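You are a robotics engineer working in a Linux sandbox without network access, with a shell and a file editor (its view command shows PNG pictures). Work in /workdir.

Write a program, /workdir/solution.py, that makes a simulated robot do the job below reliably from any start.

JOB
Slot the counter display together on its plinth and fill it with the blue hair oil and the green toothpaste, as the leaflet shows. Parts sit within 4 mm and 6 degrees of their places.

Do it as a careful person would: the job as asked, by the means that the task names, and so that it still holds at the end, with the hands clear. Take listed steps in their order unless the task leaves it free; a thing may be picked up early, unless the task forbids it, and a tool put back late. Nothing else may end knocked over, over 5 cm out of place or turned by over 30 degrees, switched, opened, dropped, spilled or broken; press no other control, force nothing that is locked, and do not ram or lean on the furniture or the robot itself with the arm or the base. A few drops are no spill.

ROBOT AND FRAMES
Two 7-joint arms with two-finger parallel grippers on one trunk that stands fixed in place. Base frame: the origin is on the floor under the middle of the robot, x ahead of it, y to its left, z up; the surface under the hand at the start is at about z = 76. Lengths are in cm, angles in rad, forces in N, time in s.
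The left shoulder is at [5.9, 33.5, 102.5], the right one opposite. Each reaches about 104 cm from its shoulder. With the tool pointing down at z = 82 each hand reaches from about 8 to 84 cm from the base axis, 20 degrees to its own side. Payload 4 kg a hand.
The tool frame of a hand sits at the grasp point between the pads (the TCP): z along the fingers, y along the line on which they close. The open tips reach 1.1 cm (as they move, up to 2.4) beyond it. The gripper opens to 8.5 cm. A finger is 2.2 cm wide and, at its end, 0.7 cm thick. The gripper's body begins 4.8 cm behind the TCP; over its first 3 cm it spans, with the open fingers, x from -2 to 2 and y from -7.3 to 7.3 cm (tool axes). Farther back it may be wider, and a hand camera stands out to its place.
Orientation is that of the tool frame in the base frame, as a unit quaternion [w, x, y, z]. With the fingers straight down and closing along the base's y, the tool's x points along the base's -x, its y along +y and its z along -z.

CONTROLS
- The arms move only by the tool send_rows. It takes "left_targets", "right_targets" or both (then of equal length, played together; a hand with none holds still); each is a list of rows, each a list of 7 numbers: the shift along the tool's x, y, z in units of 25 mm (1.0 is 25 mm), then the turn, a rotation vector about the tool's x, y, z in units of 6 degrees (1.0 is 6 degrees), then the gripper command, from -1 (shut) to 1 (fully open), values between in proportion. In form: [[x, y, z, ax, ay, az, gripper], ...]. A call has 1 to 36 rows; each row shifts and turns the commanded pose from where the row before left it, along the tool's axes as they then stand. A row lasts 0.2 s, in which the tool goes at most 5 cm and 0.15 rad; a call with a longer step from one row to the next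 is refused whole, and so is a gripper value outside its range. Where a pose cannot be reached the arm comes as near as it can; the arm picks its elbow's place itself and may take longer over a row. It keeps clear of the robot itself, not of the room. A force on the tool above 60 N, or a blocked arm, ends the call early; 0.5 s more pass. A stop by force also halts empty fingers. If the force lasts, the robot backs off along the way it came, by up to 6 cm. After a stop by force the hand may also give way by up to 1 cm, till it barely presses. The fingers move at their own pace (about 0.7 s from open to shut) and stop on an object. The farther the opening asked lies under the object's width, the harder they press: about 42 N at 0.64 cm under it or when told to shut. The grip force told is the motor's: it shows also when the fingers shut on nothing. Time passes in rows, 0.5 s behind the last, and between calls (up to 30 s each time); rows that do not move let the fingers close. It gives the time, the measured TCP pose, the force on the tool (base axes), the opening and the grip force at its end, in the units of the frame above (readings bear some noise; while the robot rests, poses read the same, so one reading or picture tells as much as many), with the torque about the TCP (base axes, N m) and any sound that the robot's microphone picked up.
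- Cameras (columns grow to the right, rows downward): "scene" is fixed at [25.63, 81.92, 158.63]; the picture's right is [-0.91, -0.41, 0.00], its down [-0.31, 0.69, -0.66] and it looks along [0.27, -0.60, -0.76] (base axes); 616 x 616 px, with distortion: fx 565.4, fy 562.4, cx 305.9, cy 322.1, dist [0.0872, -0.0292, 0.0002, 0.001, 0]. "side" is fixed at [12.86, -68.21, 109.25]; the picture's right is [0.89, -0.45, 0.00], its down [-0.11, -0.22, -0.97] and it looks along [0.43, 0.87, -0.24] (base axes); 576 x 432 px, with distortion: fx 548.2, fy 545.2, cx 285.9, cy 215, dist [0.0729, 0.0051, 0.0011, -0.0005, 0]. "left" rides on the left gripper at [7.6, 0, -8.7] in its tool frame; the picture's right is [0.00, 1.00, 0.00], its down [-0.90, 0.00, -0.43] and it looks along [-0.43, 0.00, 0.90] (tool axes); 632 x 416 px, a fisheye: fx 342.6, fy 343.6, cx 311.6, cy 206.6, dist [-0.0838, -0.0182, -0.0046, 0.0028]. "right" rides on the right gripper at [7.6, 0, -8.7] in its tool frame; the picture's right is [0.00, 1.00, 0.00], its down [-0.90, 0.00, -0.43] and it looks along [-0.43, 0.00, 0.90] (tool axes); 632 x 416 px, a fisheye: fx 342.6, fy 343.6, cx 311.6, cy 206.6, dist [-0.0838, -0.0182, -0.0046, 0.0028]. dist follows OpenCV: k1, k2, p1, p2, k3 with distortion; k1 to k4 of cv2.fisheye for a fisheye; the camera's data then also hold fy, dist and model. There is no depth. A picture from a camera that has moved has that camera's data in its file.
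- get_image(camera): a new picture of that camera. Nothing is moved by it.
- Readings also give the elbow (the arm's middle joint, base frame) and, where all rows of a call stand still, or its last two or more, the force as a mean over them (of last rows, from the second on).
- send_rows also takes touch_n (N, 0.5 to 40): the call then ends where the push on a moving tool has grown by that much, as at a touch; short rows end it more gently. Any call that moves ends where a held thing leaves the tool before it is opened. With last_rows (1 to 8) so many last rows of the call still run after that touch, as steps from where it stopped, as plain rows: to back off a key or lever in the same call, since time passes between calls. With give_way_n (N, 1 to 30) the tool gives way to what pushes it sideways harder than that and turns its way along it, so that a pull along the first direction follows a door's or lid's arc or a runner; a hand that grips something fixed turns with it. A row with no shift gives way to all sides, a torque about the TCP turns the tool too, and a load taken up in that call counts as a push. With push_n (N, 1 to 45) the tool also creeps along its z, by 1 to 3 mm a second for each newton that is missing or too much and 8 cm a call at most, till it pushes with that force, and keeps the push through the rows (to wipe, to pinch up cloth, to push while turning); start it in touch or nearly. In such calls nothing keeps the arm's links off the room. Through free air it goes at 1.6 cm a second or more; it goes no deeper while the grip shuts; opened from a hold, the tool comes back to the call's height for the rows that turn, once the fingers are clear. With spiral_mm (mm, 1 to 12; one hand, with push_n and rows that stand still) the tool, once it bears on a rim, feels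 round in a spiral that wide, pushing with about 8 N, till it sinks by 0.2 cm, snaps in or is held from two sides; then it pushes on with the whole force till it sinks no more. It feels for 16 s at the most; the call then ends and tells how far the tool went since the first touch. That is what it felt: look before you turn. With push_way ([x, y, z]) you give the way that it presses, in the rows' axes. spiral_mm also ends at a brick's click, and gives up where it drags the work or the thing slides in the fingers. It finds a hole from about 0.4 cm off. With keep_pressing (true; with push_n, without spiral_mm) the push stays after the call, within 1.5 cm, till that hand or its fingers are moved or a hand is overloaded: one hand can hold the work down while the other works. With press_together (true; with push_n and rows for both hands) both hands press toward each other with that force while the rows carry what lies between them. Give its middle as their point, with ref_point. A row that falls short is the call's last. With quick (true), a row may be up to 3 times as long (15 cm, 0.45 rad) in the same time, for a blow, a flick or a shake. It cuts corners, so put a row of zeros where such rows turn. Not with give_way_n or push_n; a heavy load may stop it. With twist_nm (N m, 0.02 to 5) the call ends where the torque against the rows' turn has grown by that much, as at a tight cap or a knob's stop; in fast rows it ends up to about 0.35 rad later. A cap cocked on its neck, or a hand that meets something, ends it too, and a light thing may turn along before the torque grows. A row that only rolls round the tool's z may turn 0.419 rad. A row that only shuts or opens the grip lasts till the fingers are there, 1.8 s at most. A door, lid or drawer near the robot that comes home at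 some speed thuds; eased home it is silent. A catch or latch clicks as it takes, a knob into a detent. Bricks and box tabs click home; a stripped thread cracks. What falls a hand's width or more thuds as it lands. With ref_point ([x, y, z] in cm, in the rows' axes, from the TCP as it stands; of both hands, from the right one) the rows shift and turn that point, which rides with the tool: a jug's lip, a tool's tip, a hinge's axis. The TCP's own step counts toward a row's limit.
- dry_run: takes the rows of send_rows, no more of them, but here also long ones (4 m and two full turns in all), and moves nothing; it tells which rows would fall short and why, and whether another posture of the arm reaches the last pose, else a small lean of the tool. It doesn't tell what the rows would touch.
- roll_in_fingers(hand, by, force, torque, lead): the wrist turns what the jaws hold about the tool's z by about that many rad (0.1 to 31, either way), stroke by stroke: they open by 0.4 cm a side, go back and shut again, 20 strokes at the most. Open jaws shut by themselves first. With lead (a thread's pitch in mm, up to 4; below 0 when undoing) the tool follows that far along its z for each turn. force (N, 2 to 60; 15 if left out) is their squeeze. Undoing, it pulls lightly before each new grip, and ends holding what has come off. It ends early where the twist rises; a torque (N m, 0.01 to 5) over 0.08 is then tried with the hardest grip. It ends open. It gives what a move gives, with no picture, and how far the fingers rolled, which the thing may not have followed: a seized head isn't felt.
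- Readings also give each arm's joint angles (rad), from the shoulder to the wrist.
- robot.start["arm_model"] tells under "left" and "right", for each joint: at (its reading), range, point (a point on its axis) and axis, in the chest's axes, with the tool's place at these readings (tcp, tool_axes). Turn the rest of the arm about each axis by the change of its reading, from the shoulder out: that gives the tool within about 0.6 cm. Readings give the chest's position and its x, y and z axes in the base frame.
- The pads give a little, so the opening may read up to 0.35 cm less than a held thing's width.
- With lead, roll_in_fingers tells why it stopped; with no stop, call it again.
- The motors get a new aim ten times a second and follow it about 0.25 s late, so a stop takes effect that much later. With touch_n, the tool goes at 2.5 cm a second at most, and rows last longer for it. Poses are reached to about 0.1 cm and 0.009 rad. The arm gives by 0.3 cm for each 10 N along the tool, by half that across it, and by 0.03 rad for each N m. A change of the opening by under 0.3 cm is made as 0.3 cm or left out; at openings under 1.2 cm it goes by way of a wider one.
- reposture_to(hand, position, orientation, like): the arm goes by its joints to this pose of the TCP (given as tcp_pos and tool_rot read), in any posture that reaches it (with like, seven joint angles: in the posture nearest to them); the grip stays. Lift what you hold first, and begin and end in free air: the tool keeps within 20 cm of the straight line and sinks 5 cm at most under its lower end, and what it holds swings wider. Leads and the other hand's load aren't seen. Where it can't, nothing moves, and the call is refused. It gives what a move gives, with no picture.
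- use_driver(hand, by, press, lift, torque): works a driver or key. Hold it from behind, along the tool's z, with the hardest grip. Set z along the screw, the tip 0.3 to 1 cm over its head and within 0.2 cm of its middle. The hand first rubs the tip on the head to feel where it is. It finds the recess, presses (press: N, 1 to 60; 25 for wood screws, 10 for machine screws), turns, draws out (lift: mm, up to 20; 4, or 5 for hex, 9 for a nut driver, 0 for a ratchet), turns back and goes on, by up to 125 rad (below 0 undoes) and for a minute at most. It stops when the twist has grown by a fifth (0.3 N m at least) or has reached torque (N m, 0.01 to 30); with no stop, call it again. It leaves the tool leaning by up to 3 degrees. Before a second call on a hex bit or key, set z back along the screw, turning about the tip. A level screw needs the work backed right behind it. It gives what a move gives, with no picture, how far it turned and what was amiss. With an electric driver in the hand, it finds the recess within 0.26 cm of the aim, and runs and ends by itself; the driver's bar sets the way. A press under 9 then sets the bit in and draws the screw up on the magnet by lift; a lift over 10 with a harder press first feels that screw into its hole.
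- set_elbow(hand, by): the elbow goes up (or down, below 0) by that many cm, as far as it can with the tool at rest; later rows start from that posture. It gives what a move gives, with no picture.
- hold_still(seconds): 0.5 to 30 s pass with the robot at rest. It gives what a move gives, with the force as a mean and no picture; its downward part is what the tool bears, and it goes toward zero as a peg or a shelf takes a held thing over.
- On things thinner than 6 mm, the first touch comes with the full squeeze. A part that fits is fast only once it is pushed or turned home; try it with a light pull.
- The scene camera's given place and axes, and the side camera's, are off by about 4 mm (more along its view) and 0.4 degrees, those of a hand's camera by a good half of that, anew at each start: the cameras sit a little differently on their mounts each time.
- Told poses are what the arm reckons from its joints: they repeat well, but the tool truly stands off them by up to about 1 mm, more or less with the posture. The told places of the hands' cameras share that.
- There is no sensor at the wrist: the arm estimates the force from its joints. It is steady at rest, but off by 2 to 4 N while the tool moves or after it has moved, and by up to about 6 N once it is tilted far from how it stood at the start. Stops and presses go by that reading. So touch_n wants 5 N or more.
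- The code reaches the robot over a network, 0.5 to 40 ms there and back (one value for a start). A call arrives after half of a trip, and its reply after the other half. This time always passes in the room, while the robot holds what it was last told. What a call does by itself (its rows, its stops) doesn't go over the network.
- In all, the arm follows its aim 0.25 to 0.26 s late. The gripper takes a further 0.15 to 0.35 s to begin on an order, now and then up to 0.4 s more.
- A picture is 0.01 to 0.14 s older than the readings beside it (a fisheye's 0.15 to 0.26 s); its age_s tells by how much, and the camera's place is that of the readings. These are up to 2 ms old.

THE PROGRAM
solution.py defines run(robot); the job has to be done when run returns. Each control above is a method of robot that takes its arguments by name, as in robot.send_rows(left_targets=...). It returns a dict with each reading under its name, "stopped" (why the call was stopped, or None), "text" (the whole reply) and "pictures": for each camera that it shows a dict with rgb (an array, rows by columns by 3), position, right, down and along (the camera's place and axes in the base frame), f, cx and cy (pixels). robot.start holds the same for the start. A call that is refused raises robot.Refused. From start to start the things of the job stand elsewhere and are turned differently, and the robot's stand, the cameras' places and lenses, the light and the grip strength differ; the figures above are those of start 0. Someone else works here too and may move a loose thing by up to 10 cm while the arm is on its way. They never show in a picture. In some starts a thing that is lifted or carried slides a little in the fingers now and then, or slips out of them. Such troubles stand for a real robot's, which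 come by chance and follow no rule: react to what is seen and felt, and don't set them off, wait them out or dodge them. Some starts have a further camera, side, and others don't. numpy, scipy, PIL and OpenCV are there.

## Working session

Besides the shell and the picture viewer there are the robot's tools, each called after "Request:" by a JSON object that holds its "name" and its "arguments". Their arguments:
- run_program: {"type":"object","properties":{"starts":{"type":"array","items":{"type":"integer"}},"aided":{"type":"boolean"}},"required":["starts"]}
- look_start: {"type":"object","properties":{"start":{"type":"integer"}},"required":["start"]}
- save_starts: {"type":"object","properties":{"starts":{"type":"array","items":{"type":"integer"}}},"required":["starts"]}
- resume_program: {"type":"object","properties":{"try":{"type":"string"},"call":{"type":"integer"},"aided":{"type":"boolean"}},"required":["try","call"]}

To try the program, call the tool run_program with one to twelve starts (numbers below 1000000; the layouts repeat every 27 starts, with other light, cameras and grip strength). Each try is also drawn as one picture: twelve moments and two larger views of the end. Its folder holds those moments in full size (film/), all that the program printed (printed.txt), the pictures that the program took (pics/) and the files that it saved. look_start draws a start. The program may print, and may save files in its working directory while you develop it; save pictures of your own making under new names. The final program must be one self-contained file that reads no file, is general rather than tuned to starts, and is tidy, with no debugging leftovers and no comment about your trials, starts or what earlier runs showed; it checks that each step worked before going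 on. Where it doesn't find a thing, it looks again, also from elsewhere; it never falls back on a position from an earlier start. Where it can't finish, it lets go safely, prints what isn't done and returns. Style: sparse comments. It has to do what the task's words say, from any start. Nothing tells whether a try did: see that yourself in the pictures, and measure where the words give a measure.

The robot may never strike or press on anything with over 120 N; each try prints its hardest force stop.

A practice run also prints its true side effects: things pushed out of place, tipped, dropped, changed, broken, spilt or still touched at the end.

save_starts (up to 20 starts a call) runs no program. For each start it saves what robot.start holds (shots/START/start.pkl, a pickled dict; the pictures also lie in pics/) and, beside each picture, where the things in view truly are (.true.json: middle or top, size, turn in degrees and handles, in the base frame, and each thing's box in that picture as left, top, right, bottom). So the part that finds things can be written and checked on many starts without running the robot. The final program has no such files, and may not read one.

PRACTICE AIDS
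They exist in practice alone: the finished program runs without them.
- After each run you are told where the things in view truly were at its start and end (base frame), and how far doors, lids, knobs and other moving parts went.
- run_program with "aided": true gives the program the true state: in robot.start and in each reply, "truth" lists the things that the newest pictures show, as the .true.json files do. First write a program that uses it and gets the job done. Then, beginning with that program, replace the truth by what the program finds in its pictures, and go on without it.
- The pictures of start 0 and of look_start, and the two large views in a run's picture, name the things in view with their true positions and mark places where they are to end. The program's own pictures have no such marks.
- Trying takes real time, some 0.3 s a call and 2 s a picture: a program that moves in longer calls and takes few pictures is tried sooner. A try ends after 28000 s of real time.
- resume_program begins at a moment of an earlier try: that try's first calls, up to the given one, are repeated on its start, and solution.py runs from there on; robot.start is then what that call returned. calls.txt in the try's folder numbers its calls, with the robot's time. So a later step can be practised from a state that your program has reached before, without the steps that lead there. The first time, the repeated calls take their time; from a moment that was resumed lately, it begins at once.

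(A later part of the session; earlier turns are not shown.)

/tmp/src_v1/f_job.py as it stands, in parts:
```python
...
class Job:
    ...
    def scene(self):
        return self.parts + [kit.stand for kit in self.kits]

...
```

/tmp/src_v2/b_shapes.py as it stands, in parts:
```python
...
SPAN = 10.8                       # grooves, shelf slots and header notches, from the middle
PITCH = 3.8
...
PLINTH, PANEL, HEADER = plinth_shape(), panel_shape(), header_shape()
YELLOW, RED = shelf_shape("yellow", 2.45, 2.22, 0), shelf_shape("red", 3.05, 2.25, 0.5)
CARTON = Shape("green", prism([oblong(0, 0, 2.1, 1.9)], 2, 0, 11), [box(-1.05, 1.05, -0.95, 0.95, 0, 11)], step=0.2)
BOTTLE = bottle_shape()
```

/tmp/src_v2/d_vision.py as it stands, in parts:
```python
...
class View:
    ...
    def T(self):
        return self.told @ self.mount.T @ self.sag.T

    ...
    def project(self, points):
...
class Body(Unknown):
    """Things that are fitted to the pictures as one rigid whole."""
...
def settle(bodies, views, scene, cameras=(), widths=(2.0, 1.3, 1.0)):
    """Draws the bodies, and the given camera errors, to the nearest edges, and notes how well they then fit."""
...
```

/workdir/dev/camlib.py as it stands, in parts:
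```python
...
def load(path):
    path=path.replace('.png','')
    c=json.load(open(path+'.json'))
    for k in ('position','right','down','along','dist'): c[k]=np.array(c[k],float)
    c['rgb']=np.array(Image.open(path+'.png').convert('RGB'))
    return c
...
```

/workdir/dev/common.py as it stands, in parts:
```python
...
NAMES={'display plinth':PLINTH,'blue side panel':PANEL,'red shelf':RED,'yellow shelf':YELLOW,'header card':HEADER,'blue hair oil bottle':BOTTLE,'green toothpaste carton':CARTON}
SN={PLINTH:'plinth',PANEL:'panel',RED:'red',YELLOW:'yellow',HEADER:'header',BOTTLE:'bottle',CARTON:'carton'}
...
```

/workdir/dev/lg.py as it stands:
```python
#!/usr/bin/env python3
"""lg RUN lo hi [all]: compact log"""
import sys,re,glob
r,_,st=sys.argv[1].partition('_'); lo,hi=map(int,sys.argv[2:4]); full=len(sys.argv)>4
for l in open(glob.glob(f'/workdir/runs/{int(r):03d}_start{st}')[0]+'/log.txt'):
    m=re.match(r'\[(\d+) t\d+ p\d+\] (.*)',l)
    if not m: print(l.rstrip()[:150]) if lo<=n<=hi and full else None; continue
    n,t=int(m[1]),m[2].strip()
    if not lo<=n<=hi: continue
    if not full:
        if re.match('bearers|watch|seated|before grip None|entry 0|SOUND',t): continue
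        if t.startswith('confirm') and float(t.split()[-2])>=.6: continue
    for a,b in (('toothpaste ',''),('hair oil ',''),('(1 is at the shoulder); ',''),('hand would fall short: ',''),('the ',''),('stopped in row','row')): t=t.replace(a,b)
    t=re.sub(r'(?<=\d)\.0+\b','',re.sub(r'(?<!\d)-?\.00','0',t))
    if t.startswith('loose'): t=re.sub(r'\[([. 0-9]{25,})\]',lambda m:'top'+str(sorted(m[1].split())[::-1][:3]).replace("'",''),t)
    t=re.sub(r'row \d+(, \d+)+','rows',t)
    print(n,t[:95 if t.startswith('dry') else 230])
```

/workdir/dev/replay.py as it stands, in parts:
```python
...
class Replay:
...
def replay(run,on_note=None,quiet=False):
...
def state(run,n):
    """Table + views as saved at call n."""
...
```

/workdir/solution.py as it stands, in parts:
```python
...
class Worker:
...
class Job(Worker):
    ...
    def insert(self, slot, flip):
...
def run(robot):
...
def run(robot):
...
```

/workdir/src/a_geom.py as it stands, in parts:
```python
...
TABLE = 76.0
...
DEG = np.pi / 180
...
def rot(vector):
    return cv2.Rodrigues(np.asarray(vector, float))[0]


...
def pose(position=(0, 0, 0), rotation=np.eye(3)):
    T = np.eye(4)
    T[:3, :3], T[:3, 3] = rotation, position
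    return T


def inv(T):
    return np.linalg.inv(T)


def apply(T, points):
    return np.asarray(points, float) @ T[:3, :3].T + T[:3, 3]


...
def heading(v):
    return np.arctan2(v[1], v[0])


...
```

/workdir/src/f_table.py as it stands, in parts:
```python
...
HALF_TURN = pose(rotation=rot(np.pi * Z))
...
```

View /workdir/runs/013_start28/film.png

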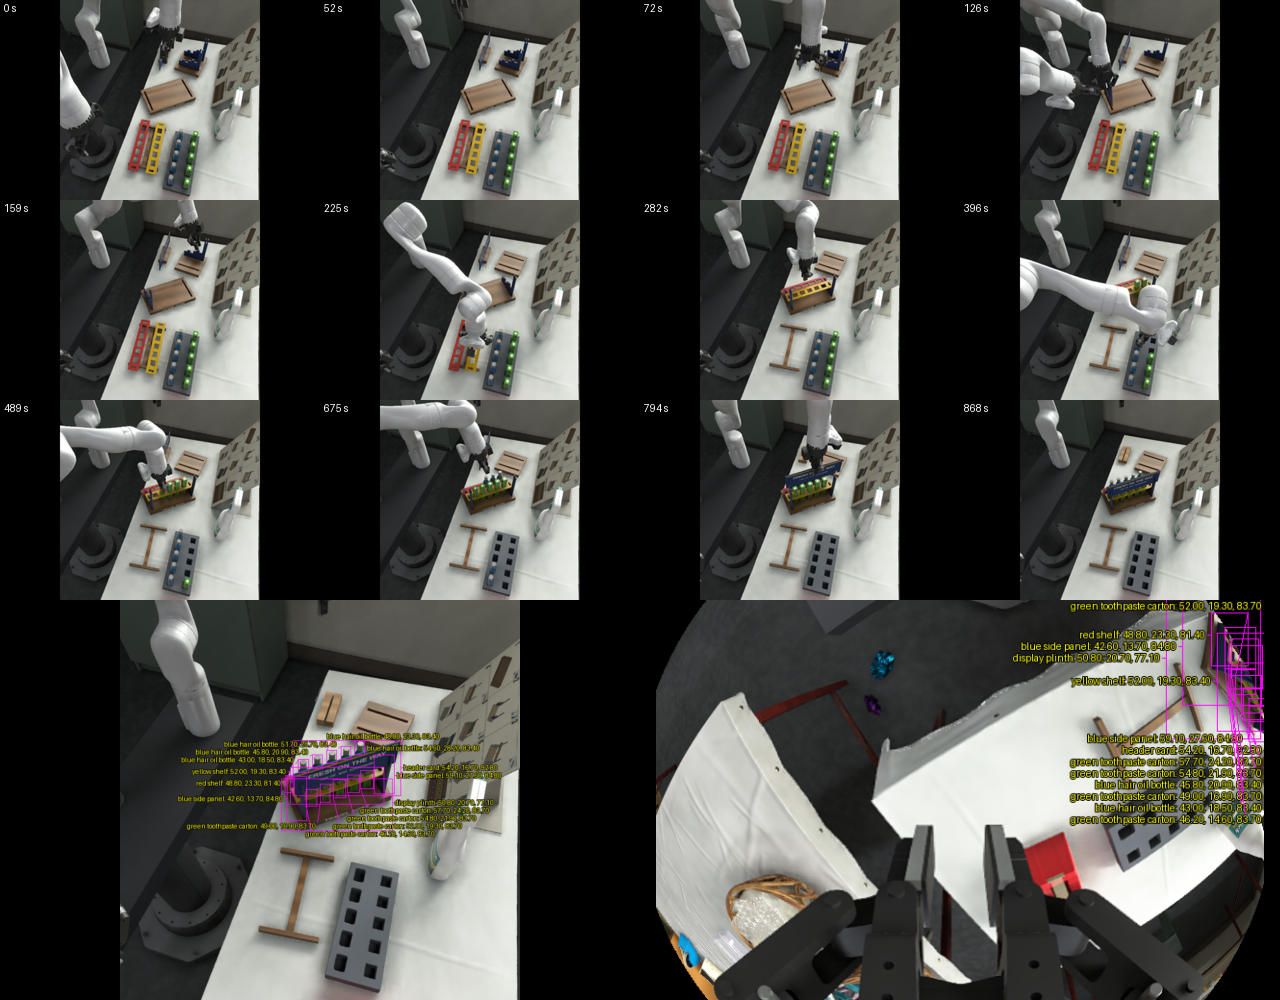

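```bash
cd /workdir && cp -r src /tmp/src_v3; grep -h FINAL runs/013*/log.txt | sed 's/ \.00\]/]/g; s/\.00//g'; grep -h END runs/013*/log.txt; python3 -c "
import json;d=json.load(open('shots/1/pics/000_scene.true.json'));print(type(d), d.keys() if isinstance(d,dict) else ''); print(str(d)[:700]); print(str(d)[-900:])"
```

```text
[555 t868 p102] FINAL [[.11] [.07] [.21] [.24] [.08] [.06] [.15] [.06] [.16] [.08] [.19] [.19 1] [.12] [.23 2] [.16]]
[597 t879 p134] FINAL [[.12] [.13] [.32] [.17] [.20] [.35] [.33] [.26] [.29] [.12] [.20] [.09] [.19 2] [.12 3] [.21]]
[570 t812 p110] FINAL [[.08] [.07] [.18] [.21] [.09] [.04] [.12] [.06] [.11] [.13] [.22] [.28] [.21] [.16 2] [.10]]
[656 t957 p126] FINAL [[.12] [.07] [.18 1] [.15] [.10] [.05] [.10 1] [.13] [.11] [.20] [.14] [.12] [.11] [.11] [.18]]
[686 t974 p133] FINAL [[.10] [.15] [.26] [.22] [.17] [.19] [.22] [.29] [.32] [.29] [.22] [.24] [.27] [.28] [.07]]
[586 t876 p123] FINAL [[.06] [.15] [.24] [.17] [.02 1] [.15 1] [.28] [.21 1] [.09] [.22 1] [.15 1] [.09 1] [.13 1] [.23] [.06 1]]
[632 t969 p119] FINAL [[.14] [.07] [.21] [.18] [.10] [.15] [.22] [.06] [.17] [.13] [.25 4] [.15 1] [.23 1] [.24] [.15]]
[725 t1056 p172] FINAL [[.06] [.06] [.20] [.17] [.23 1] [.18] [.14] [.12] [.14] [.17] [.13 1] [.22] [.12] [.11] [.15]]
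[555 t868 p102] END real 899.22 cpu 68.98
[597 t879 p134] END real 979.31 cpu 90.71
[570 t812 p110] END real 879.34 cpu 71.59
[656 t957 p126] END real 1059.06 cpu 111.25
[686 t974 p133] END real 1050.66 cpu 96.14
[586 t876 p123] END real 1001.20 cpu 103.41
[632 t969 p119] END real 1047.83 cpu 85.62
[725 t1056 p172] END real 1220.04 cpu 129.31
<class 'dict'> dict_keys(['time_s', 'things'])
{'time_s': 0.0, 'things': [{'name': 'display plinth', 'centre': [50.8, 20.7, 77.1], 'size': [25.0, 15.0, 2.2], 'yaw': 40.0, 'tilt': 0, 'foot_top_z': [76.0, 78.2], 'box': [284, 315, 446, 392]}, {'name': 'blue side panel', 'centre': [57.4, 50.3, 84.8], 'size': [0.6, 12.0, 16.5], 'yaw': -97.0, 'tilt': 0, 'foot_top_z': [76.6, 93.1], 'box': [156, 345, 230, 473]}, {'name': 'blue side panel', 'centre': [56.4, 42.4, 84.8], 'size': [0.6, 12.0, 16.5], 'yaw': -97.0, 'tilt': 0, 'foot_top_z': [76.6, 93.1], 'box': [207, 316, 274, 439]}, {'name': 'red shelf', 'centre': [46.8, -9.0, 77.8], 'size': [24.0, 4.4, 0.5], 'yaw': -83.0, 'tilt': 0, 'foot_top_z': [77.6, 78.1], 'box': [433, 234, 502, 311]}, {'name': '
': [393, 191, 407, 232]}, {'name': 'green toothpaste carton', 'centre': [69.8, -10.5, 82.1], 'size': [2.1, 1.9, 11.0], 'yaw': -86.0, 'tilt': 0, 'foot_top_z': [76.6, 87.6], 'box': [367, 179, 383, 221]}, {'name': 'blue hair oil bottle', 'centre': [64.1, -15.7, 81.8], 'size': [2.7, 1.9, 10.5], 'yaw': -86.0, 'tilt': 0, 'foot_top_z': [76.6, 87.1], 'box': [405, 180, 418, 220]}, {'name': 'green toothpaste carton', 'centre': [70.1, -15.3, 82.1], 'size': [2.1, 1.9, 11.0], 'yaw': -86.0, 'tilt': 0, 'foot_top_z': [76.6, 87.6], 'box': [380, 169, 393, 211]}, {'name': 'blue hair oil bottle', 'centre': [64.4, -20.5, 81.8], 'size': [2.7, 1.9, 10.5], 'yaw': -86.0, 'tilt': 0, 'foot_top_z': [76.6, 87.1], 'box': [417, 170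, 430, 210]}, {'name': 'green toothpaste carton', 'centre': [70.4, -20.1, 82.1], 'size': [2.1, 1.9, 11.0], 'yaw': -86.0, 'tilt': 0, 'foot_top_z': [76.6, 87.6], 'box': [392, 158, 406, 200]}]}
```

```bash
cd /workdir && cat > dev/errs.py <<'E'
exec(open('/workdir/dev/common.py').read())
for d in sorted(sum([glob.glob(f'/workdir/runs/{int(a):03d}_*') for a in sys.argv[1:]],[])):
    calls=pickle.load(open(d+'/calls.pkl','rb')); tr=[c[2]['truth'] for c in calls if c[2] and c[2].get('truth')][-1]
    tr=tr['things'] if isinstance(tr,dict) else tr
    by={}
    for t in tr: by.setdefault(NAMES.get(t['name']),[]).append(t)
    p=by[PLINTH][0]; a,b=(np.array(t['centre']) for t in by[PANEL]); P=pose((*p['centre'][:2],TABLE),rot(heading(b-a)*Z))
    if apply(inv(P),by[HEADER][0]['centre'])[1]<0: P=P@HALF_TURN
    s=f"{d.split('start')[1]:>4} y{heading(P[:3,0])/DEG:4.0f}"
    for sh,y in ((PANEL,0),(YELLOW,1.7),(CARTON,1.7),(RED,-3.4),(BOTTLE,-3.4),(HEADER,5.1)):
        q=np.array(sorted(apply(inv(P),[t['centre'] for t in by[sh]]).tolist())); st=SPAN if sh is PANEL else PITCH
        s+=f' {SN[sh][0].upper()} '+' '.join(f'{100*(x-st*round(x/st)):.0f},{100*(v-y):.0f}' for x,v,_ in q)
    print(s)
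E
python3 dev/errs.py 13; python3 dev/lg.py 13_31 0 330 all| grep -E "PLACED|seated|entry|down" | cut -c1-150 | sed -n '1,26p'
```

```text
  28 y-140 P 1,7 -2,7 Y -2,14 C 7,7 -3,-4 -2,14 2,5 -15,0 R -15,12 B -6,5 -11,16 -15,12 -10,3 -22,6 H -2,15
  31 y  11 P 9,-7 9,-7 Y 19,-21 C 27,-8 24,-9 30,-13 25,-24 14,-14 R -6,-5 B 11,-4 -14,-12 -6,-5 -1,-18 -3,-10 H 14,-14
  36 y -80 P 3,-1 7,-1 Y 10,1 C 9,5 4,-1 8,-9 5,-5 11,-3 R 3,14 B 10,7 8,20 14,23 9,17 -6,12 H 9,-4
  37 y -70 P 4,-6 2,-6 Y -6,-9 C 5,6 4,-3 -6,-9 -12,-5 -10,-4 R 5,-2 B 6,16 -4,11 -1,11 1,12 4,12 H 8,-14
  39 y -86 P -12,6 -7,6 Y -17,12 C -9,14 -8,17 -7,21 -16,25 -25,20 R -13,10 B -24,14 -13,16 -12,20 -11,24 -21,18 H -5,2
  40 y -11 P -1,-5 3,-5 Y 17,-3 C 1,2 19,2 25,9 14,2 0,5 R -1,-7 B -14,-21 -9,-4 9,-5 7,-10 6,-15 H -1,-0
  41 y-152 P 2,4 3,4 Y -3,14 C -8,8 -12,9 -12,18 -3,1 -2,11 R 2,9 B 6,-2 20,12 11,4 3,19 8,15 H -1,14
  53 y -16 P -2,0 2,-0 Y 13,0 C 14,-0 10,-6 13,0 17,7 23,4 R 2,8 B -7,4 -11,-2 9,20 -4,11 -1,18 H 11,-7
77 entry 0 <.04 -.05 1.90|-0.2 -0.4 0> [.30 1.10 -3.20] | T 37.3 25.2 86.7 y11 t1 d[-.08 -.03 .04] -0.2
78 down touch@14 .08 [-.40 .10 -2.10] | T 37.3 25.1 84.9 y11 t0 d[-.03 .02 .01] -0.2
83 seated? <.02 -.10 .01|-0.1 -0.1 0>
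90 PLACED side panel -1 | T 37.3 25.1 84.8 y11 t0 d[-.01 -.06 .10] -0.2
120 entry 0 <.03 -.03 1.86|-0.1 0 -0> [.80 .20 -1.80] | T 58.6 29.2 86.8 y11 t0 d[-.11 -.01 -.07] -0.4
121 down None 0 [-.30 -.50 2.20] | T 58.6 29.2 84.9 y11 t0 d[-.13 0 -.03] -0.3
125 seated? <.05 -.18 -.01|-0.5 -0.1 -0.2>
131 PLACED side panel 1 | T 58.5 29.2 84.8 y11 t0 d[0 -.05 .08] -0.3
153 entry 0 <.04 .01 1.50|0 -0 -0.1> [.60 .60 -.30] | T 47.7 28.8 84.9 y11 t0 d[-.02 -.03 .08] -0.6
154 down None .07 [.40 .70 3.90] | T 47.7 28.8 83.4 y11 t0 d[-.01 -.03 .15] -0.6
156 seated? <.05 -.01 .04|0.3 0.1 -0.1>
160 PLACED yellow shelf 0 | T 47.7 28.8 83.4 y11 t0 d[-.04 -.05 .16] -0.5
190 entry 0 <.02 -.05 1.59|-0.3 -0.2 -0> [1.10 -.20 -1.90] | T 48.6 23.8 83.1 y11 t1 d[-.01 -.05 .01] -0.1
191 down None -.02 [1.20 .50 1.70] | T 48.6 23.8 81.5 y11 t0 d[-.06 -.05 0] -0.1
194 seated? <-.06 -.02 -.03|-0.7 0.1 -0.1>
199 PLACED red shelf 0 | T 48.6 23.8 81.4 y11 t0 d[-.07 -.07 .10] -0.2
224 entry 0 <.02 0 5.91|-0.1 -0.1 0.1> [.10 2 -1.20] | T 55.2 30.1 89.5 y11 t1 d[-.11 .07 .07] -0.4
225 down None .07 [-.20 .10 3] | T 55.2 30.2 83.7 y11 t0 d[-.09 .04 .03] -0.4
227 seated? <0 .06 .09|-0.2 0.1 0.1>
231 PLACED carton 2 | T 55.1 30.2 83.7 y11 t0 d[-.02 .05 -.03] -0.3
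253 entry 0 <.03 -.05 5.88|-0 -0 0> [1 .90 -1.60] | T 51.6 29.5 89.6 y11 t0 d[-.13 -.09 -.01] -0.5
254 down None .01 [2.10 1.30 1.50] | T 51.6 29.4 83.7 y11 t0 d[-.10 -.01 .02] -0.5
256 seated? <.13 -.05 -.01|0.1 -0.9 -0.1>
260 PLACED carton 1 | T 51.6 29.4 83.7 y11 t0 d[-.04 -.03 .04] -0.5
282 entry 0 <0 0 5.93|-0.2 -0.4 -0> [-.30 -.60 .20] | T 47.9 28.8 89.6 y-170 t0 d[-.05 -.09 .05] 0.5
283 down None .06 [-.60 1.80 4] | T 47.9 28.8 83.7 y-169 t0 d[-.09 -.13 .08] -0.5
```

```bash
cd /workdir && for s in 28 31 36 37 39 40 41 53; do echo "== $s: watch $(grep -c watch runs/013_start$s/log.txt) wide $(grep -c 'load wide' runs/013_start$s/log.txt) retries $(grep -cE 'entry [1-9]' runs/013_start$s/log.txt) above $(grep -c 'touched' runs/013_start$s/log.txt)"; python3 dev/lg.py 13_$s 0 2000 | grep -E "entry [1-9]|wide|touched|before grip|meet" | cut -c1-150; done; python3 dev/lg.py 13_31 490 545 all | cut -c1-160
```

```text
== 28: watch 3 wide 0 retries 0 above 0
== 31: watch 5 wide 0 retries 0 above 0
== 36: watch 5 wide 0 retries 2 above 0
185 entry 1 <-.05 -.02 1.64|-0 -0.4 0.1> [-.70 .40 2.70] | T 53.9 20.1 83.1 y-80 t1 d[.04 .19 .13] 0.3
501 entry 1 <-.04 .02 3.94|0.2 0.2 -0> [-.20 1.10 1.30] | T 55.4 12.8 87.4 y-78 t1 d[-.01 -.11 .01] -1.8
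== 37: watch 6 wide 4 retries 4 above 0
159 load wide <.13 -.01 -.07|-0.1 0.2 -0> .72 .72 | T 60.7 14.7 85.4 y-71 t0 d[.11 .03 .04] 0.1
164 entry 1 <.09 0 1.65|-0.1 -0.3 0.2> [.10 -1.50 -.20] | T 60.8 14.7 85.1 y-70 t1 d[.04 -.02 .03] -0.4
170 load wide <0 -.01 -.02|-0.4 -2.6 -0.1> .77 .77 | T 60.9 14.8 85.4 y-71 t2 d[.02 -.04 .07] 0.2
172 entry 2 <.03 .15 1.58|-0 0.1 -0.2> [.30 -.10 -.40] | T 60.9 14.8 85 y-71 t1 d[.06 -.03 .07] 0.2
176 load wide <-.04 .03 .02|-0.1 0.1 -0> .77 .77 | T 60.9 14.8 83.5 y-70 t1 d[.02 .02 .07] -0.5
223 entry 1 <.01 .01 1.59|-0.1 0.1 -0.3> [.10 -.10 -.60] | T 56 13.1 83.1 y-70 t0 d[-.04 -.05 .06] -0.7
327 load wide <.06 .04 -1.21|1.1 -0.3 0.2> .89 .81 | T 60.5 14.7 88.7 y-71 t1 d[-.09 -.01 .02] 0.4
329 entry 1 <0 -.02 5.90|-0.3 -0 -0> [.70 1.70 0] | T 60.7 14.8 89.5 y-71 t0 d[-.14 -.01 .06] 0.4
== 39: watch 6 wide 1 retries 8 above 0
113 load wide <-.01 -.03 -.14|0 0.2 -0.1> .75 .75 | T 54.2 34.6 87.4 y-87 t0 d[-.12 .05 -.17] 0.4
121 entry 1 <.04 -.06 1.89|-0.3 -0.2 0.1> [1.20 -1.10 -1] | T 54.1 34.5 87 y-86 t0 d[-.13 .04 -.13] -0.1
129 entry 2 <0 .18 1.94|0.2 0.2 -0> [0 0 -1] | T 54.3 34.5 86.9 y-87 t0 d[-.07 .12 0] 0.4
137 entry 3 <.03 -.19 1.91|-0.2 0.3 -0.1> [1.50 .40 -.70] | T 54 34.5 86.9 y-87 t0 d[-.07 .09 -.05] 0.3
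144 entry 4 <.19 -.04 1.90|-0.1 -0.4 -0.2> [1 -.70 1] | T 54.1 34.4 86.9 y-87 t1 d[-.08 .13 -.07] 0.3
155 entry 5 <-.18 -.01 1.92|0.1 0.1 -0> [2.30 -.20 -.20] | T 54.1 34.7 87.1 y-86 t0 d[-.09 .11 -.25] -0.5
294 entry 1 <-.02 -.03 5.89|0.1 -0.2 -0.3> [-.50 -1.10 .10] | T 56.3 27.8 89.5 y-87 t1 d[.08 .11 .10] 0.3
341 entry 1 <.04 .02 5.91|0.1 -0 -0.2> [.10 -1.70 1.30] | T 56.6 24 89.5 y-87 t1 d[.08 .10 .09] 0.4
389 entry 1 <.02 .07 5.90|0.1 0 -0.1> [2.10 -.90 0] | T 57 20.2 89.5 y-86 t1 d[.05 .10 .08] -0.4
== 40: watch 3 wide 5 retries 3 above 0
115 load wide <-.09 .09 .11|-0 0.1 -0.2> .73 .73 | T 60.5 23.2 89.4 y-11 t0 d[-.02 .05 .24] -0.5
120 load wide <-.12 .24 -.18|1.3 0.9 0.7> .66 .66 | T 60.4 23 87 y-11 t0 d[.08 .08 .09] 0.2
129 entry 1 <-.01 .01 1.87|-0.5 -0 0.1> [-1.20 1.50 .40] | T 60.4 23.2 86.7 y-11 t1 d[.02 .05 .10] 0
174 load wide <.12 -.08 -.15|1.1 -0.4 0.1> .76 .76 | T 49.9 26.9 85.3 y169 t1 d[.05 .08 .05] -0.3
175 entry 1 <.06 .01 1.50|0 -0.1 -0.1> [-1.60 .70 1] | T 50 26.8 85 y168 t0 d[.09 .05 .05] 0.4
181 load wide <.02 .04 -.04|0.1 0.1 -0.2> .77 .77 | T 50.1 26.9 85.5 y168 t1 d[.01 .08 -.02] 0.3
182 entry 2 <-.02 -.14 1.58|-0 0.1 -0.1> [-.80 1 .40] | T 50.1 26.9 85.1 y168 t0 d[.08 .06 0] 0.3
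186 load wide <-.02 0 .01|-0.2 -0 0> .72 .72 | T 50.1 27 83.4 y168 t0 d[.08 .02 .08] 0.3
== 41: watch 7 wide 3 retries 4 above 0
67 load wide <-.12 .08 -.01|-0 0.2 -0> .74 .74 | T 35.9 16.5 89.4 y-152 t1 d[.11 -.01 .01] -0.1
71 load wide <.03 -.06 -.05|0.4 -0.2 -0.1> .76 .76 | T 35.9 16.5 87.1 y-152 t1 d[.08 .10 -.03] -0.2
80 load wide <.01 .01 -.03|-0 -0.1 -0.1> .77 .77 | T 35.9 16.4 84.9 y-152 t0 d[.04 .12 -.09] -0
163 entry 1 <-.01 -.02 1.59|0.1 0.2 0.1> [.30 .70 -1.20] | T 46.2 20 85.1 y-151 t0 d[-.10 .09 .07] -0.5
172 entry 2 <-.02 .15 1.58|-0.2 0.3 0.2> [1.20 .10 1.50] | T 46.3 19.9 85.1 y-151 t1 d[-.12 .04 .05] -0.5
408 entry 1 <.02 -.07 3.91|-0.2 0.1 0.2> [4 .80 -.20] | T 50.5 28.1 87.3 y-151 t0 d[-.08 .03 .04] -0.5
455 entry 1 <-.03 .02 3.89|0.1 0.3 0> [3 1.20 1] | T 47.1 26.2 87.2 y-148 t1 d[.15 -.01 .17] -3.5
== 53: watch 6 wide 8 retries 11 above 0
117 load wide <-.03 .09 .04|0.4 -0.1 0> .74 .71 | T 66.5 20.7 89.6 y-16 t0 d[-.15 -.14 -.02] -0.6
122 load wide <-.03 -.10 .13|-1.1 -0.3 -0.1> .71 .71 | T 66.4 20.4 87.3 y-16 t1 d[-.11 -.07 .16] -0.6
128 load wide <-.02 .01 -.19|0.1 0.2 -0.1> .75 .75 | T 66.5 20.5 84.9 y-16 t0 d[-.09 -.05 -.11] -0.7
175 entry 1 <0 -.05 1.58|-0 -0 -0.3> [.40 -.50 -1.20] | T 56.5 25.3 85.1 y164 t0 d[-.02 -.09 .02] -0.4
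183 entry 2 <0 -.21 1.66|0.1 0.1 -0> [.50 -1.40 -1.10] | T 56.6 25.4 85.1 y164 t1 d[-.06 -.08 .05] -0.3
192 entry 3 <-.01 .15 1.59|-0 0.1 0.1> [.10 -.70 -1.40] | T 56.6 25 85 y164 t0 d[.03 -.06 .08] -0.3
199 entry 4 <-.13 -.03 1.55|-0.1 -0.1 0> [.80 -1 -.90] | T 56.8 25.2 85 y164 t0 d[0 -.11 .02] -0.4
208 entry 5 <.16 -.04 1.60|0.2 -0 0> [-.10 -.80 -.90] | T 56.5 25.3 85 y164 t0 d[0 -.11 .07] -0.4
215 entry 6 <-.14 -.15 1.59|-0.3 0.3 0> [.20 -1.10 -.80] | T 56.7 25.3 84.9 y164 t0 d[.14 -.06 .14] -0.4
263 entry 1 <-.03 .02 1.52|-0.1 0.2 0> [-.30 -1.20 -.10] | T 55.2 20.3 83 y-16 t1 d[0 .01 .07] -0.4
308 load wide <-.12 -.04 -1.14|0.1 0.4 0.2> .74 .66 | T 63.9 23.1 83.7 y-16 t0 d[-.08 -.02 -1.16] -0
315 load wide <.03 0 1.22|-0.1 -0.1 0.2> .88 .70 | T 63.8 23.1 91 y-16 t0 d[-.01 -.01 .05] 0.2
317 entry 1 <-.01 -.02 5.90|-0.1 0.1 -0.2> [.10 -.50 -.60] | T 63.9 23.1 89.4 y-17 t0 d[-.09 -.07 .02] 0.2
323 load wide <-.01 .09 -1.10|0.6 0.1 0.2> .73 .62 | T 63.9 23.1 83.7 y-17 t0 d[-.03 -.01 -1.08] 0.4
330 load wide <.04 -.10 1.16|-0.7 -0.1 0.4> .91 .70 | T 64 23.2 90.9 y-17 t1 d[-.11 -.06 .06] 0.8
332 entry 2 <-.03 .11 5.83|0 0.1 -0.1> [-.50 -.70 -1.20] | T 63.9 23.1 89.3 y-17 t0 d[-.09 .01 .09] 0.4
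338 load wide <-.04 0 -1.08|0.1 0.1 0.1> .73 .60 | T 63.9 23.2 83.7 y-17 t0 d[-.12 0 -1.08] 0.5
347 entry 3 <-.01 -.17 5.88|-0.1 -0.1 0.1> [-.10 -.90 -.80] | T 63.7 22.9 90.5 y-17 t5 d[0 .05 -1] 0.9
356 entry 4 <.17 0 5.89|0.1 -0.1 0.3> [-.20 -.90 -1.50] | T 64 23 90.4 y-18 t1 d[-.07 .03 -.86] 1.9
491 gripped 1.47 16.20 [-1.30 -1.30 -.10] | T 61.4 -9.6 81.9 y-79 t0 d[-.13 .07 .09] 0.2
497 confirm plinth 14 <-.01 -.01 -.07|-0 -0 -0.2> .84 674.51
497 load <-.07 -.04 -.03|0.2 1.4 0.2> .77 74.46 [.52 .31 .86] | T 41.3 22.4 94.9 y11 t0 d[-.35 -.07 .68] -0.1
500 watch .49
503 confirm plinth 14 <.01 .01 -.01|0 -0 -0> .87 1350.29
503 load <.03 .02 -.64|-0.3 -0.1 -2.9> .85 160.84 [.82 .73 .85] | T 41.3 22.4 94.9 y11 t0 d[-.11 -.03 .07] -3.2
503 bearers [[<.01 -.01 0|0 -0 0.1> .74]]
507 confirm plinth 14 <-.02 .04 .02|0.1 0.1 0> .85 1270.05
507 load <.01 .02 -.03|0 0.4 -0.4> .84 124.10 [.80 .70 .84] | T 41.1 22.4 87.7 y13 t1 d[-.07 -.02 .09] -2.7
507 bearers [[<.01 -.02 -.01|-0 -0 -0.1> .74]]
509 entry 0 <0 -.03 3.91|0.3 0.1 -0.1> [1.30 -.90 -.80] | T 41.1 22.3 87.3 y14 t1 d[-.08 -.04 .04] -3.3
510 down None .07 [1.40 -1.20 1.90] | T 41.2 22.4 83.5 y14 t1 d[-.15 -.06 0] -3.3
513 confirm plinth 14 <.02 .02 -.08|0.1 -0 -0> .82 1229.52
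513 load <-.01 .01 .02|-0.7 -0.5 5.4> .77 70.36 [.71 .60 .80] | T 41.2 22.4 83.5 y14 t1 d[-.10 -.09 .02] 2.1
513 bearers [[<.03 .01 0|-0 0 0> .78]]
513 seated? <.10 -.08 .17|-0.5 -0.5 5.2>
518 confirm bottle 1 <.06 .08 .01|-0.1 0.2 0> .78 105.03
518 TROUBLE bottle did not stay in its place
535 spot [41 22.50 83.50]
539 spot [41 22.50 83.50]
539 loose [41 22.50 83.50] [.34 .33 .31] [.87 .87 .87] | T 41.2 22.4 83.4 y14 t0 d[-.05 -.05 .06] -0.7
539 confirm plinth 15 <.05 -.03 .08|-0 -0 -0.1> .83 3890.40
539 confirm bottle 1 <-.03 .05 -.03|0 -0.1 0> .88 226.44
539 confirm bottle 1 <.03 -.05 .05|-0.2 -0 0.2> .89 201.15
539 confirm bottle 1 <.05 -.02 .01|-0.2 0 -0.1> .83 193.19
539 confirm bottle 1 <0 0 .01|0 0.2 -0.1> .81 184.86
539 confirm bottle 1 <.03 0 .02|-0 0.1 -0> .87 175.74
539 confirm carton 1 <-.07 -.03 0|-0.1 0.2 0.5> .90 180.61
539 confirm carton 1 <-.03 .01 -.01|-0.1 0.3 0.3> .88 145.41
539 confirm carton 1 <-.09 -.01 -.01|-0.1 0.1 0.1> .89 157.66
539 confirm carton 1 <-.01 -.04 0|-0 -0.3 -0> .89 148.28
539 confirm carton 1 <.01 0 .03|-0.1 0.1 -0.2> .89 145.20
540 plan header card left 0 .12 [0 0 5.80] [0 0 -1] 239.85 True
545 confirm header card 2 <.04 0 .01|0 0 -0> .99 142.55
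545 confirm header card 1 <0 0 .01|0.1 0 0> .99 142.52
```

```bash
cd /workdir && f() { python3 dev/lg.py $1 $2 $3 all | grep -vE "^[0-9]+ (confirm|watch)" | cut -c1-140; echo; }; f 13_53 150 226; f 13_41 145 178
```

```text
153 load <-.02 .06 .05|-0 0.2 -0.1> .72 210.69 [.75 .76 .77] | T 55.9 23.6 87.7 y164 t1 d[.03 -.09 .07] 0.1
153 bearers [[<0 0 0|-0 -0 0> 0] [<.01 .01 0|-0 0.2 -0> .53]]
156 load <-.02 -.02 -.02|-0 0 -0> .70 210.91 [.75 .76 .77] | T 56.5 25.4 85.3 y164 t1 d[-.01 -.05 .15] 0.2
156 bearers [[<.01 0 0|-0 0 0> .11] [<.01 -.03 0|-0 0.2 0> .62]]
161 entry 0 <.03 .11 1.68|0.1 0 0.2> [.80 -1.20 -.20] | T 56.4 25.1 85.1 y164 t1 d[0 -.02 .11] 0.2
162 down touch@8 1.31 [1 -1.30 .50] | T 56.5 25.1 84.8 y164 t1 d[-.07 -.05 .04] 0.2
170 load <0 .01 -.01|-0 -0.5 0.3> .72 444.86 [.77 .75 .78] | T 56.4 25.3 85.4 y164 t1 d[.04 -.08 .12] -0.3
170 bearers [[<0 -.04 -.01|0 -0.1 -0.1> .84] [<-.01 -.03 -.01|-0 -0 -0> .85]]
175 entry 1 <0 -.05 1.58|-0 -0 -0.3> [.40 -.50 -1.20] | T 56.5 25.3 85.1 y164 t0 d[-.02 -.09 .02] -0.4
176 down touch@10 .60 [.50 -.30 .40] | T 56.5 25.2 84.1 y164 t3 d[.04 -.10 .04] -0.3
181 load <-.03 0 -.01|-0.2 -3.9 0.1> .70 439.11 [.74 .76 .74] | T 56.5 25.4 85.5 y164 t3 d[.03 -.08 .04] 0.3
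181 bearers [[<-.01 -.04 0|0 -0.1 -0> .75] [<-.01 -.01 -.01|-0 0 0> .88]]
183 entry 2 <0 -.21 1.66|0.1 0.1 -0> [.50 -1.40 -1.10] | T 56.6 25.4 85.1 y164 t1 d[-.06 -.08 .05] -0.3
184 down touch@11 .67 [.10 -2 -.50] | T 56.6 25.4 84.1 y164 t3 d[0 -.12 .06] 0.1
189 load <.04 .01 .02|0.2 3 -0> .70 440.40 [.73 .66 .74] | T 56.5 25 85.4 y164 t3 d[-.07 -.03 .04] -0.5
189 bearers [[<0 -.02 -.01|0 -0.1 0.1> .91] [<-.01 .02 0|-0 -0.1 -0.1> .87]]
192 entry 3 <-.01 .15 1.59|-0 0.1 0.1> [.10 -.70 -1.40] | T 56.6 25 85 y164 t0 d[.03 -.06 .08] -0.3
193 down touch@11 .59 [1.20 -.20 .50] | T 56.6 25 84.1 y164 t3 d[.03 -.09 -.02] -0.3
198 load <-.08 -.01 -.02|-0.2 -3.5 -0.1> .70 434.65 [.74 .70 .76] | T 56.8 25.2 85.5 y164 t3 d[-.04 -.12 .05] -0.1
198 bearers [[<-.01 -.02 -.01|0 -0 0> .84] [<0 0 0|-0 -0.1 -0> .91]]
199 entry 4 <-.13 -.03 1.55|-0.1 -0.1 0> [.80 -1 -.90] | T 56.8 25.2 85 y164 t0 d[0 -.11 .02] -0.4
200 down touch@7 1.34 [.70 -1.80 .30] | T 56.9 25.2 84.8 y164 t0 d[-.01 -.08 .01] -0.4
205 load <0 0 .01|0.1 -0.2 0.3> .70 427.06 [.75 .68 .77] | T 56.4 25.2 85.4 y164 t1 d[.03 -.05 .01] -0.5
205 bearers [[<-.01 -.01 -.01|0 0 0.1> .89] [<0 -.01 0|-0 -0.1 -0> .88]]
208 entry 5 <.16 -.04 1.60|0.2 -0 0> [-.10 -.80 -.90] | T 56.5 25.3 85 y164 t0 d[0 -.11 .07] -0.4
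209 down touch@10 .76 [-.10 -.50 .60] | T 56.6 25.2 84.1 y164 t3 d[.01 -.05 .13] -0.4
214 load <.02 -.02 -.10|-0 3.1 -0.1> .71 441.64 [.74 .65 .73] | T 56.8 25.4 85.3 y164 t3 d[.11 -.12 .11] -0.5
214 bearers [[<-.01 0 0|0 -0.1 0.1> .87] [<-.02 -.01 0|-0 0.4 -0> .92]]
215 entry 6 <-.14 -.15 1.59|-0.3 0.3 0> [.20 -1.10 -.80] | T 56.7 25.3 84.9 y164 t0 d[.14 -.06 .14] -0.4
216 down None .09 [-1.90 -3.30 3.80] | T 56.7 25.2 83.5 y164 t0 d[.13 -.01 .04] -0.3
219 load <.03 .04 .07|0.1 -0.1 0> .69 430.91 [.73 .73 .74] | T 56.8 25.2 83.5 y164 t0 d[-.05 -.03 .01] -0.4
219 bearers [[<-.01 0 0|0 0.6 -0.3> .77] [<.02 0 -.01|0 -0.1 0.2> .86]]
219 seated? <.08 -.08 .05|0 0 -0>
224 PLACED yellow shelf 0 | T 56.6 25.3 83.5 y164 t0 d[.06 -.09 .03] -0.4

148 load <-.02 .04 -.08|0.5 -0 -0.1> .66 207 [.74 .67 .79] | T 45.3 21.6 87.7 y-152 t0 d[.01 .05 .14] -0.2
148 bearers [[<-.01 .05 0|-0 -0.1 0> .74] [<-.01 -.01 0|0 0.2 0.1> .91]]
151 load <-.02 .06 .01|0.1 -0.1 0.2> .64 197.80 [.70 .62 .75] | T 46.2 20 85.4 y-151 t0 d[-.07 .07 .16] -0.6
151 bearers [[<.02 0 0|0 0.1 0> .91] [<0 -.02 0|0 0.1 -0> .84]]
152 entry 0 <.02 0 1.54|-0.2 0.1 0.1> [1.90 2.10 -1.40] | T 46.1 19.9 85 y-151 t0 d[-.03 .14 .13] -0.6
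153 down touch@10 .62 [1.90 2.30 -.60] | T 46.2 20 84.1 y-151 t3 d[-.11 .09 .11] -0.7
161 load <.05 -.02 -.02|-0.2 3.1 -0.6> .74 416.68 [.78 .69 .80] | T 46.1 19.9 85.5 y-151 t3 d[-.02 .08 .04] -0.6
161 bearers [[<.01 0 0|0 -0.1 -0.1> .91] [<.03 -.01 0|0 -0.3 -0.2> .79]]
163 entry 1 <-.01 -.02 1.59|0.1 0.2 0.1> [.30 .70 -1.20] | T 46.2 20 85.1 y-151 t0 d[-.10 .09 .07] -0.5
164 down touch@10 .54 [1 1 -.70] | T 46.2 20 84.1 y-151 t3 d[-.09 .07 .02] -0.5
169 load <-.04 -.03 .01|0 3.3 -0.2> .74 424.98 [.78 .75 .80] | T 46.2 19.8 85.6 y-151 t4 d[-.07 .07 .05] -0.5
169 bearers [[<0 0 -.01|-0 -0 -0.1> .93] [<.01 0 0|0 -0.1 -0.1> .82]]
172 entry 2 <-.02 .15 1.58|-0.2 0.3 0.2> [1.20 .10 1.50] | T 46.3 19.9 85.1 y-151 t1 d[-.12 .04 .05] -0.5
173 down None -.07 [2.20 2.30 4.10] | T 46.3 19.9 83.5 y-151 t0 d[-.10 .09 0] -0.7
176 load <-.02 0 .01|0 0.1 -0.3> .72 416.99 [.76 .72 .77] | T 46.3 19.9 83.5 y-151 t0 d[-.08 .09 .02] -0.7
176 bearers [[<0 .01 0|0 -0.1 -0> .85] [<.01 .02 0|0 -0 0.1> .70]]
176 seated? <-.10 .11 -.07|0.3 0.1 -0>
```

```bash
cd /workdir && cat > /tmp/t.py <<'E'
exec(open('/workdir/dev/replay.py').read())
s=state('12_19',282); tb=s['tb']; ims=[]
def rect(v,th):
    b=Body([th],[.2,.2,.2,.02,.02,.02]); settle([b],[v],tb.scene)
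    x,y=np.meshgrid(np.arange(-12.5,12.5,.0167),np.arange(-2.6,2.6,.0167)); uv,seen=v.project(apply(th.T,np.dstack([x,y,0*x+.5])))
    im=cv2.remap(v.data['rgb'],*uv.astype(np.float32).transpose(2,0,1),cv2.INTER_CUBIC)
    for p in RED.points[RED.points[:,2]>.49]: cv2.circle(im,(int(round((p[0]+12.5)/.0167)),int(round((p[1]+2.6)/.0167))),1,(0,255,0),-1)
    return im
for n in (278,288): ims.append(rect(s['view'](n),tb.red))
tb.red.T=tb.kits[1].stand.T@tb.homes[tb.red][1]
ims.append(rect(s['view'](250),tb.red))
Image.fromarray(np.vstack(ims)).save('/tmp/o.png')
E
python3 /tmp/t.py
```

```text
(no output)
```

View /tmp/o.png

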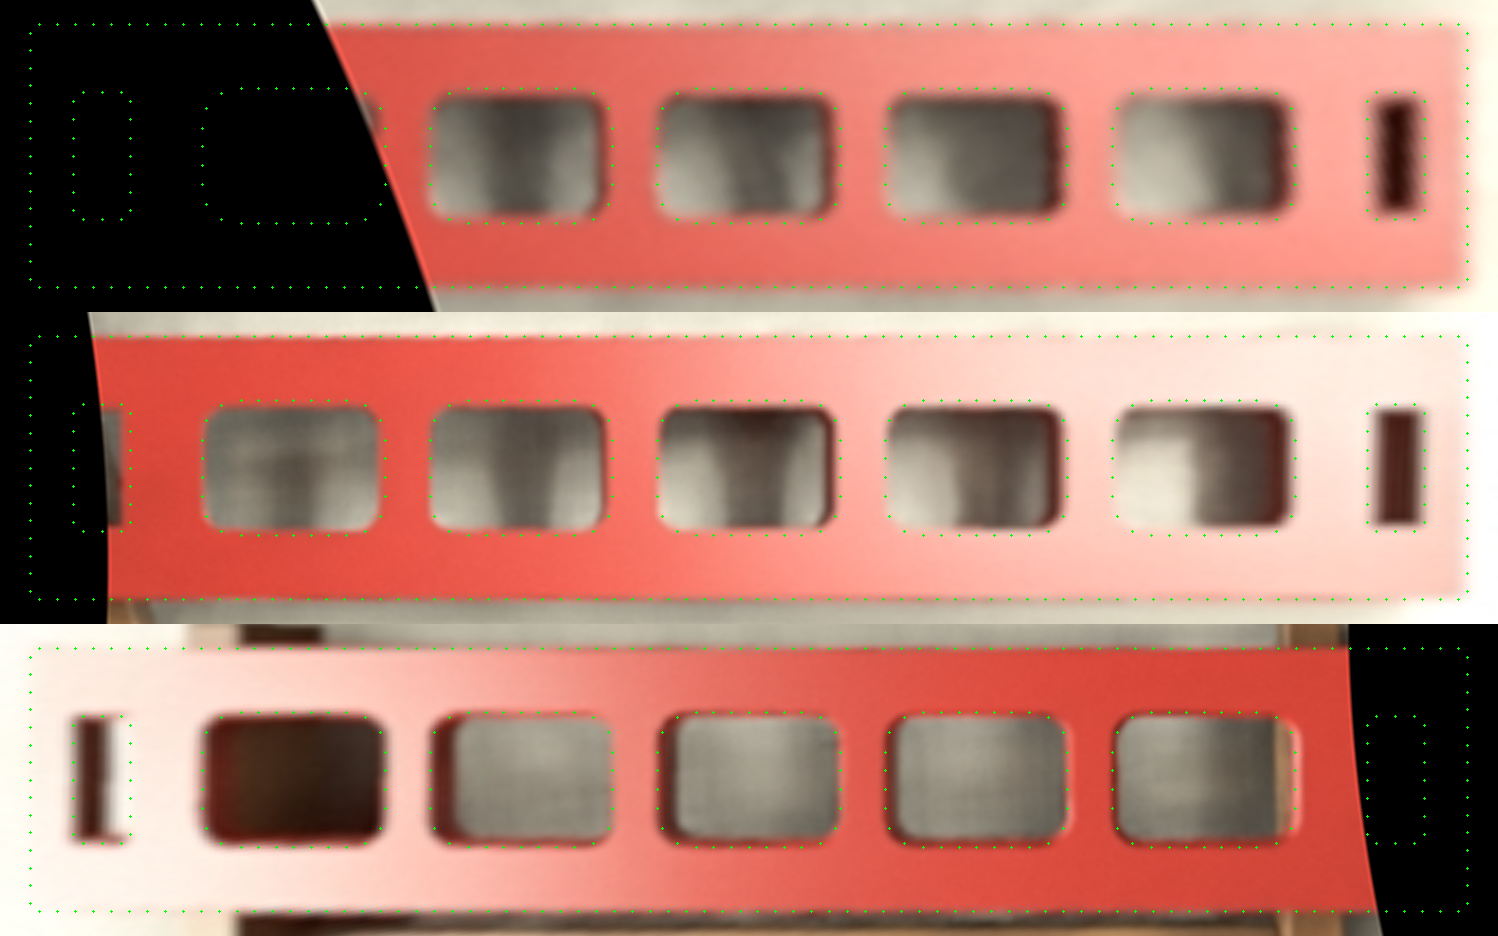

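```bash
cd /workdir; cat > dev/snap.py <<'E'
"""replays a run with the current solution.py and saves a snapshot at each inspect and each pre-grasp/after-release view"""
import sys,os
exec(open('/workdir/dev/replay.py').read())
sys.path.insert(0,'/workdir'); os.makedirs('/tmp/snap',exist_ok=True); os.chdir('/tmp/snap')
import solution as S
out=[]; vw=S.Worker.views
def views(s,*c):
    v=vw(s,*c); tb=s.table
    out.append(dict(n=s.robot.n,why=sys._getframe(1).f_code.co_name,views=[x.n for x in v],T=[None if t.T is None else t.T.copy() for t in tb.scene],placed={tb.scene.index(t):k for t,k in tb.placed.items()},
        mounts={n:m.T.copy() for n,m in s.mounts.items()},hold=s.hold and (s.hold.hand,tb.scene.index(s.hold.thing),{k:x for k,x in vars(s.hold.grasp).items() if k!='shape'}),truth=s.robot.truth))
    return v
S.Worker.views=views
S.run(Replay(sys.argv[1])); pickle.dump(out,open(f'/tmp/snap/{sys.argv[1]}.pkl','wb')); print(sys.argv[1],len(out),out[-1]['n'])
E
time (echo 28 31 36 37 39 40 41 53 | tr ' ' '\n' | xargs -P2 -I{} python3 dev/snap.py 13_{} 2>&1 | tail -30); python3 -c "
import pickle
c=pickle.load(open('/workdir/runs/013_start28/calls.pkl','rb'));t=[x[2]['truth'] for x in c if x[2] and x[2].get('truth')][-1]
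for x in t[:8]: print(x['name'],x['size'],x['foot_top_z'],x['centre'][2])"
```

```text
Still running in the background as job /tmp/bash_jobs.1000/a92396a2fb65 (pid 5094).
```

```bash
cat /tmp/bash_jobs.1000/a92396a2fb65/stdout; ls /workdir/runs/004_start0/pics /workdir/runs/005_start0/pics | grep png | tr '\n' ' '
```

```text
placed 15 worst [.24 2.00]
13_28 89 553
518: the hair oil bottle did not stay in its place
placed 15 worst [.35 3.00]
13_31 96 595
placed 15 worst [.28 2.00]
13_36 91 568
445: the hair oil bottle slipped out of the fingers
placed 15 worst [.20 1.00]
13_37 101 654
599: the header card slipped out of the fingers
placed 15 worst [.32 .00]
13_39 105 683
placed 15 worst [.28 1.00]
13_40 92 584
placed 15 worst [.25 4.00]
13_41 94 630
placed 15 worst [.23 1.00]
13_53 105 723
display plinth [25.0, 15.0, 2.2] [76.0, 78.2] 77.1
blue side panel [0.6, 12.0, 16.5] [76.6, 93.1] 84.8
blue side panel [0.6, 12.0, 16.5] [76.6, 93.1] 84.8
red shelf [24.0, 4.4, 0.5] [81.2, 81.7] 81.4
yellow shelf [24.0, 4.4, 0.5] [83.2, 83.7] 83.4
header card [25.0, 0.4, 7.5] [89.1, 96.6] 92.8
blue hair oil bottle [2.7, 1.9, 10.5] [78.2, 88.7] 83.4
green toothpaste carton [2.1, 1.9, 11.0] [78.2, 89.2] 83.7
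000_left.png 000_right.png 000_scene.png 000_side.png 002_left.png 004_left.png 007_left.png 009_left.png 011_left.png 013_left.png 016_left.png 018_left.png 020_left.png 023_left.png 025_left.png 027_left.png 030_left.png 032_left.png 035_left.png 037_left.png 039_right.png 042_right.png 044_right.png 046_right.png 048_right.png 051_right.png 053_right.png 055_right.png 057_right.png 059_right.png 062_right.png 000_left.png 000_right.png 000_scene.png 000_side.png 026_right.png 028_right.png 029_left.png 031_right.png 032_left.png 034_right.png 035_left.png 038_right.png 040_right.png 042_right.png 046_right.png 051_left.png 054_left.png 056_left.png 058_left.png 061_left.png 063_left.png 065_left.png 068_left.png 070_left.png 072_left.png 074_left.png 077_right.png 079_right.png 081_right.png 084_right.png 086_right.png 089_right.png 
```

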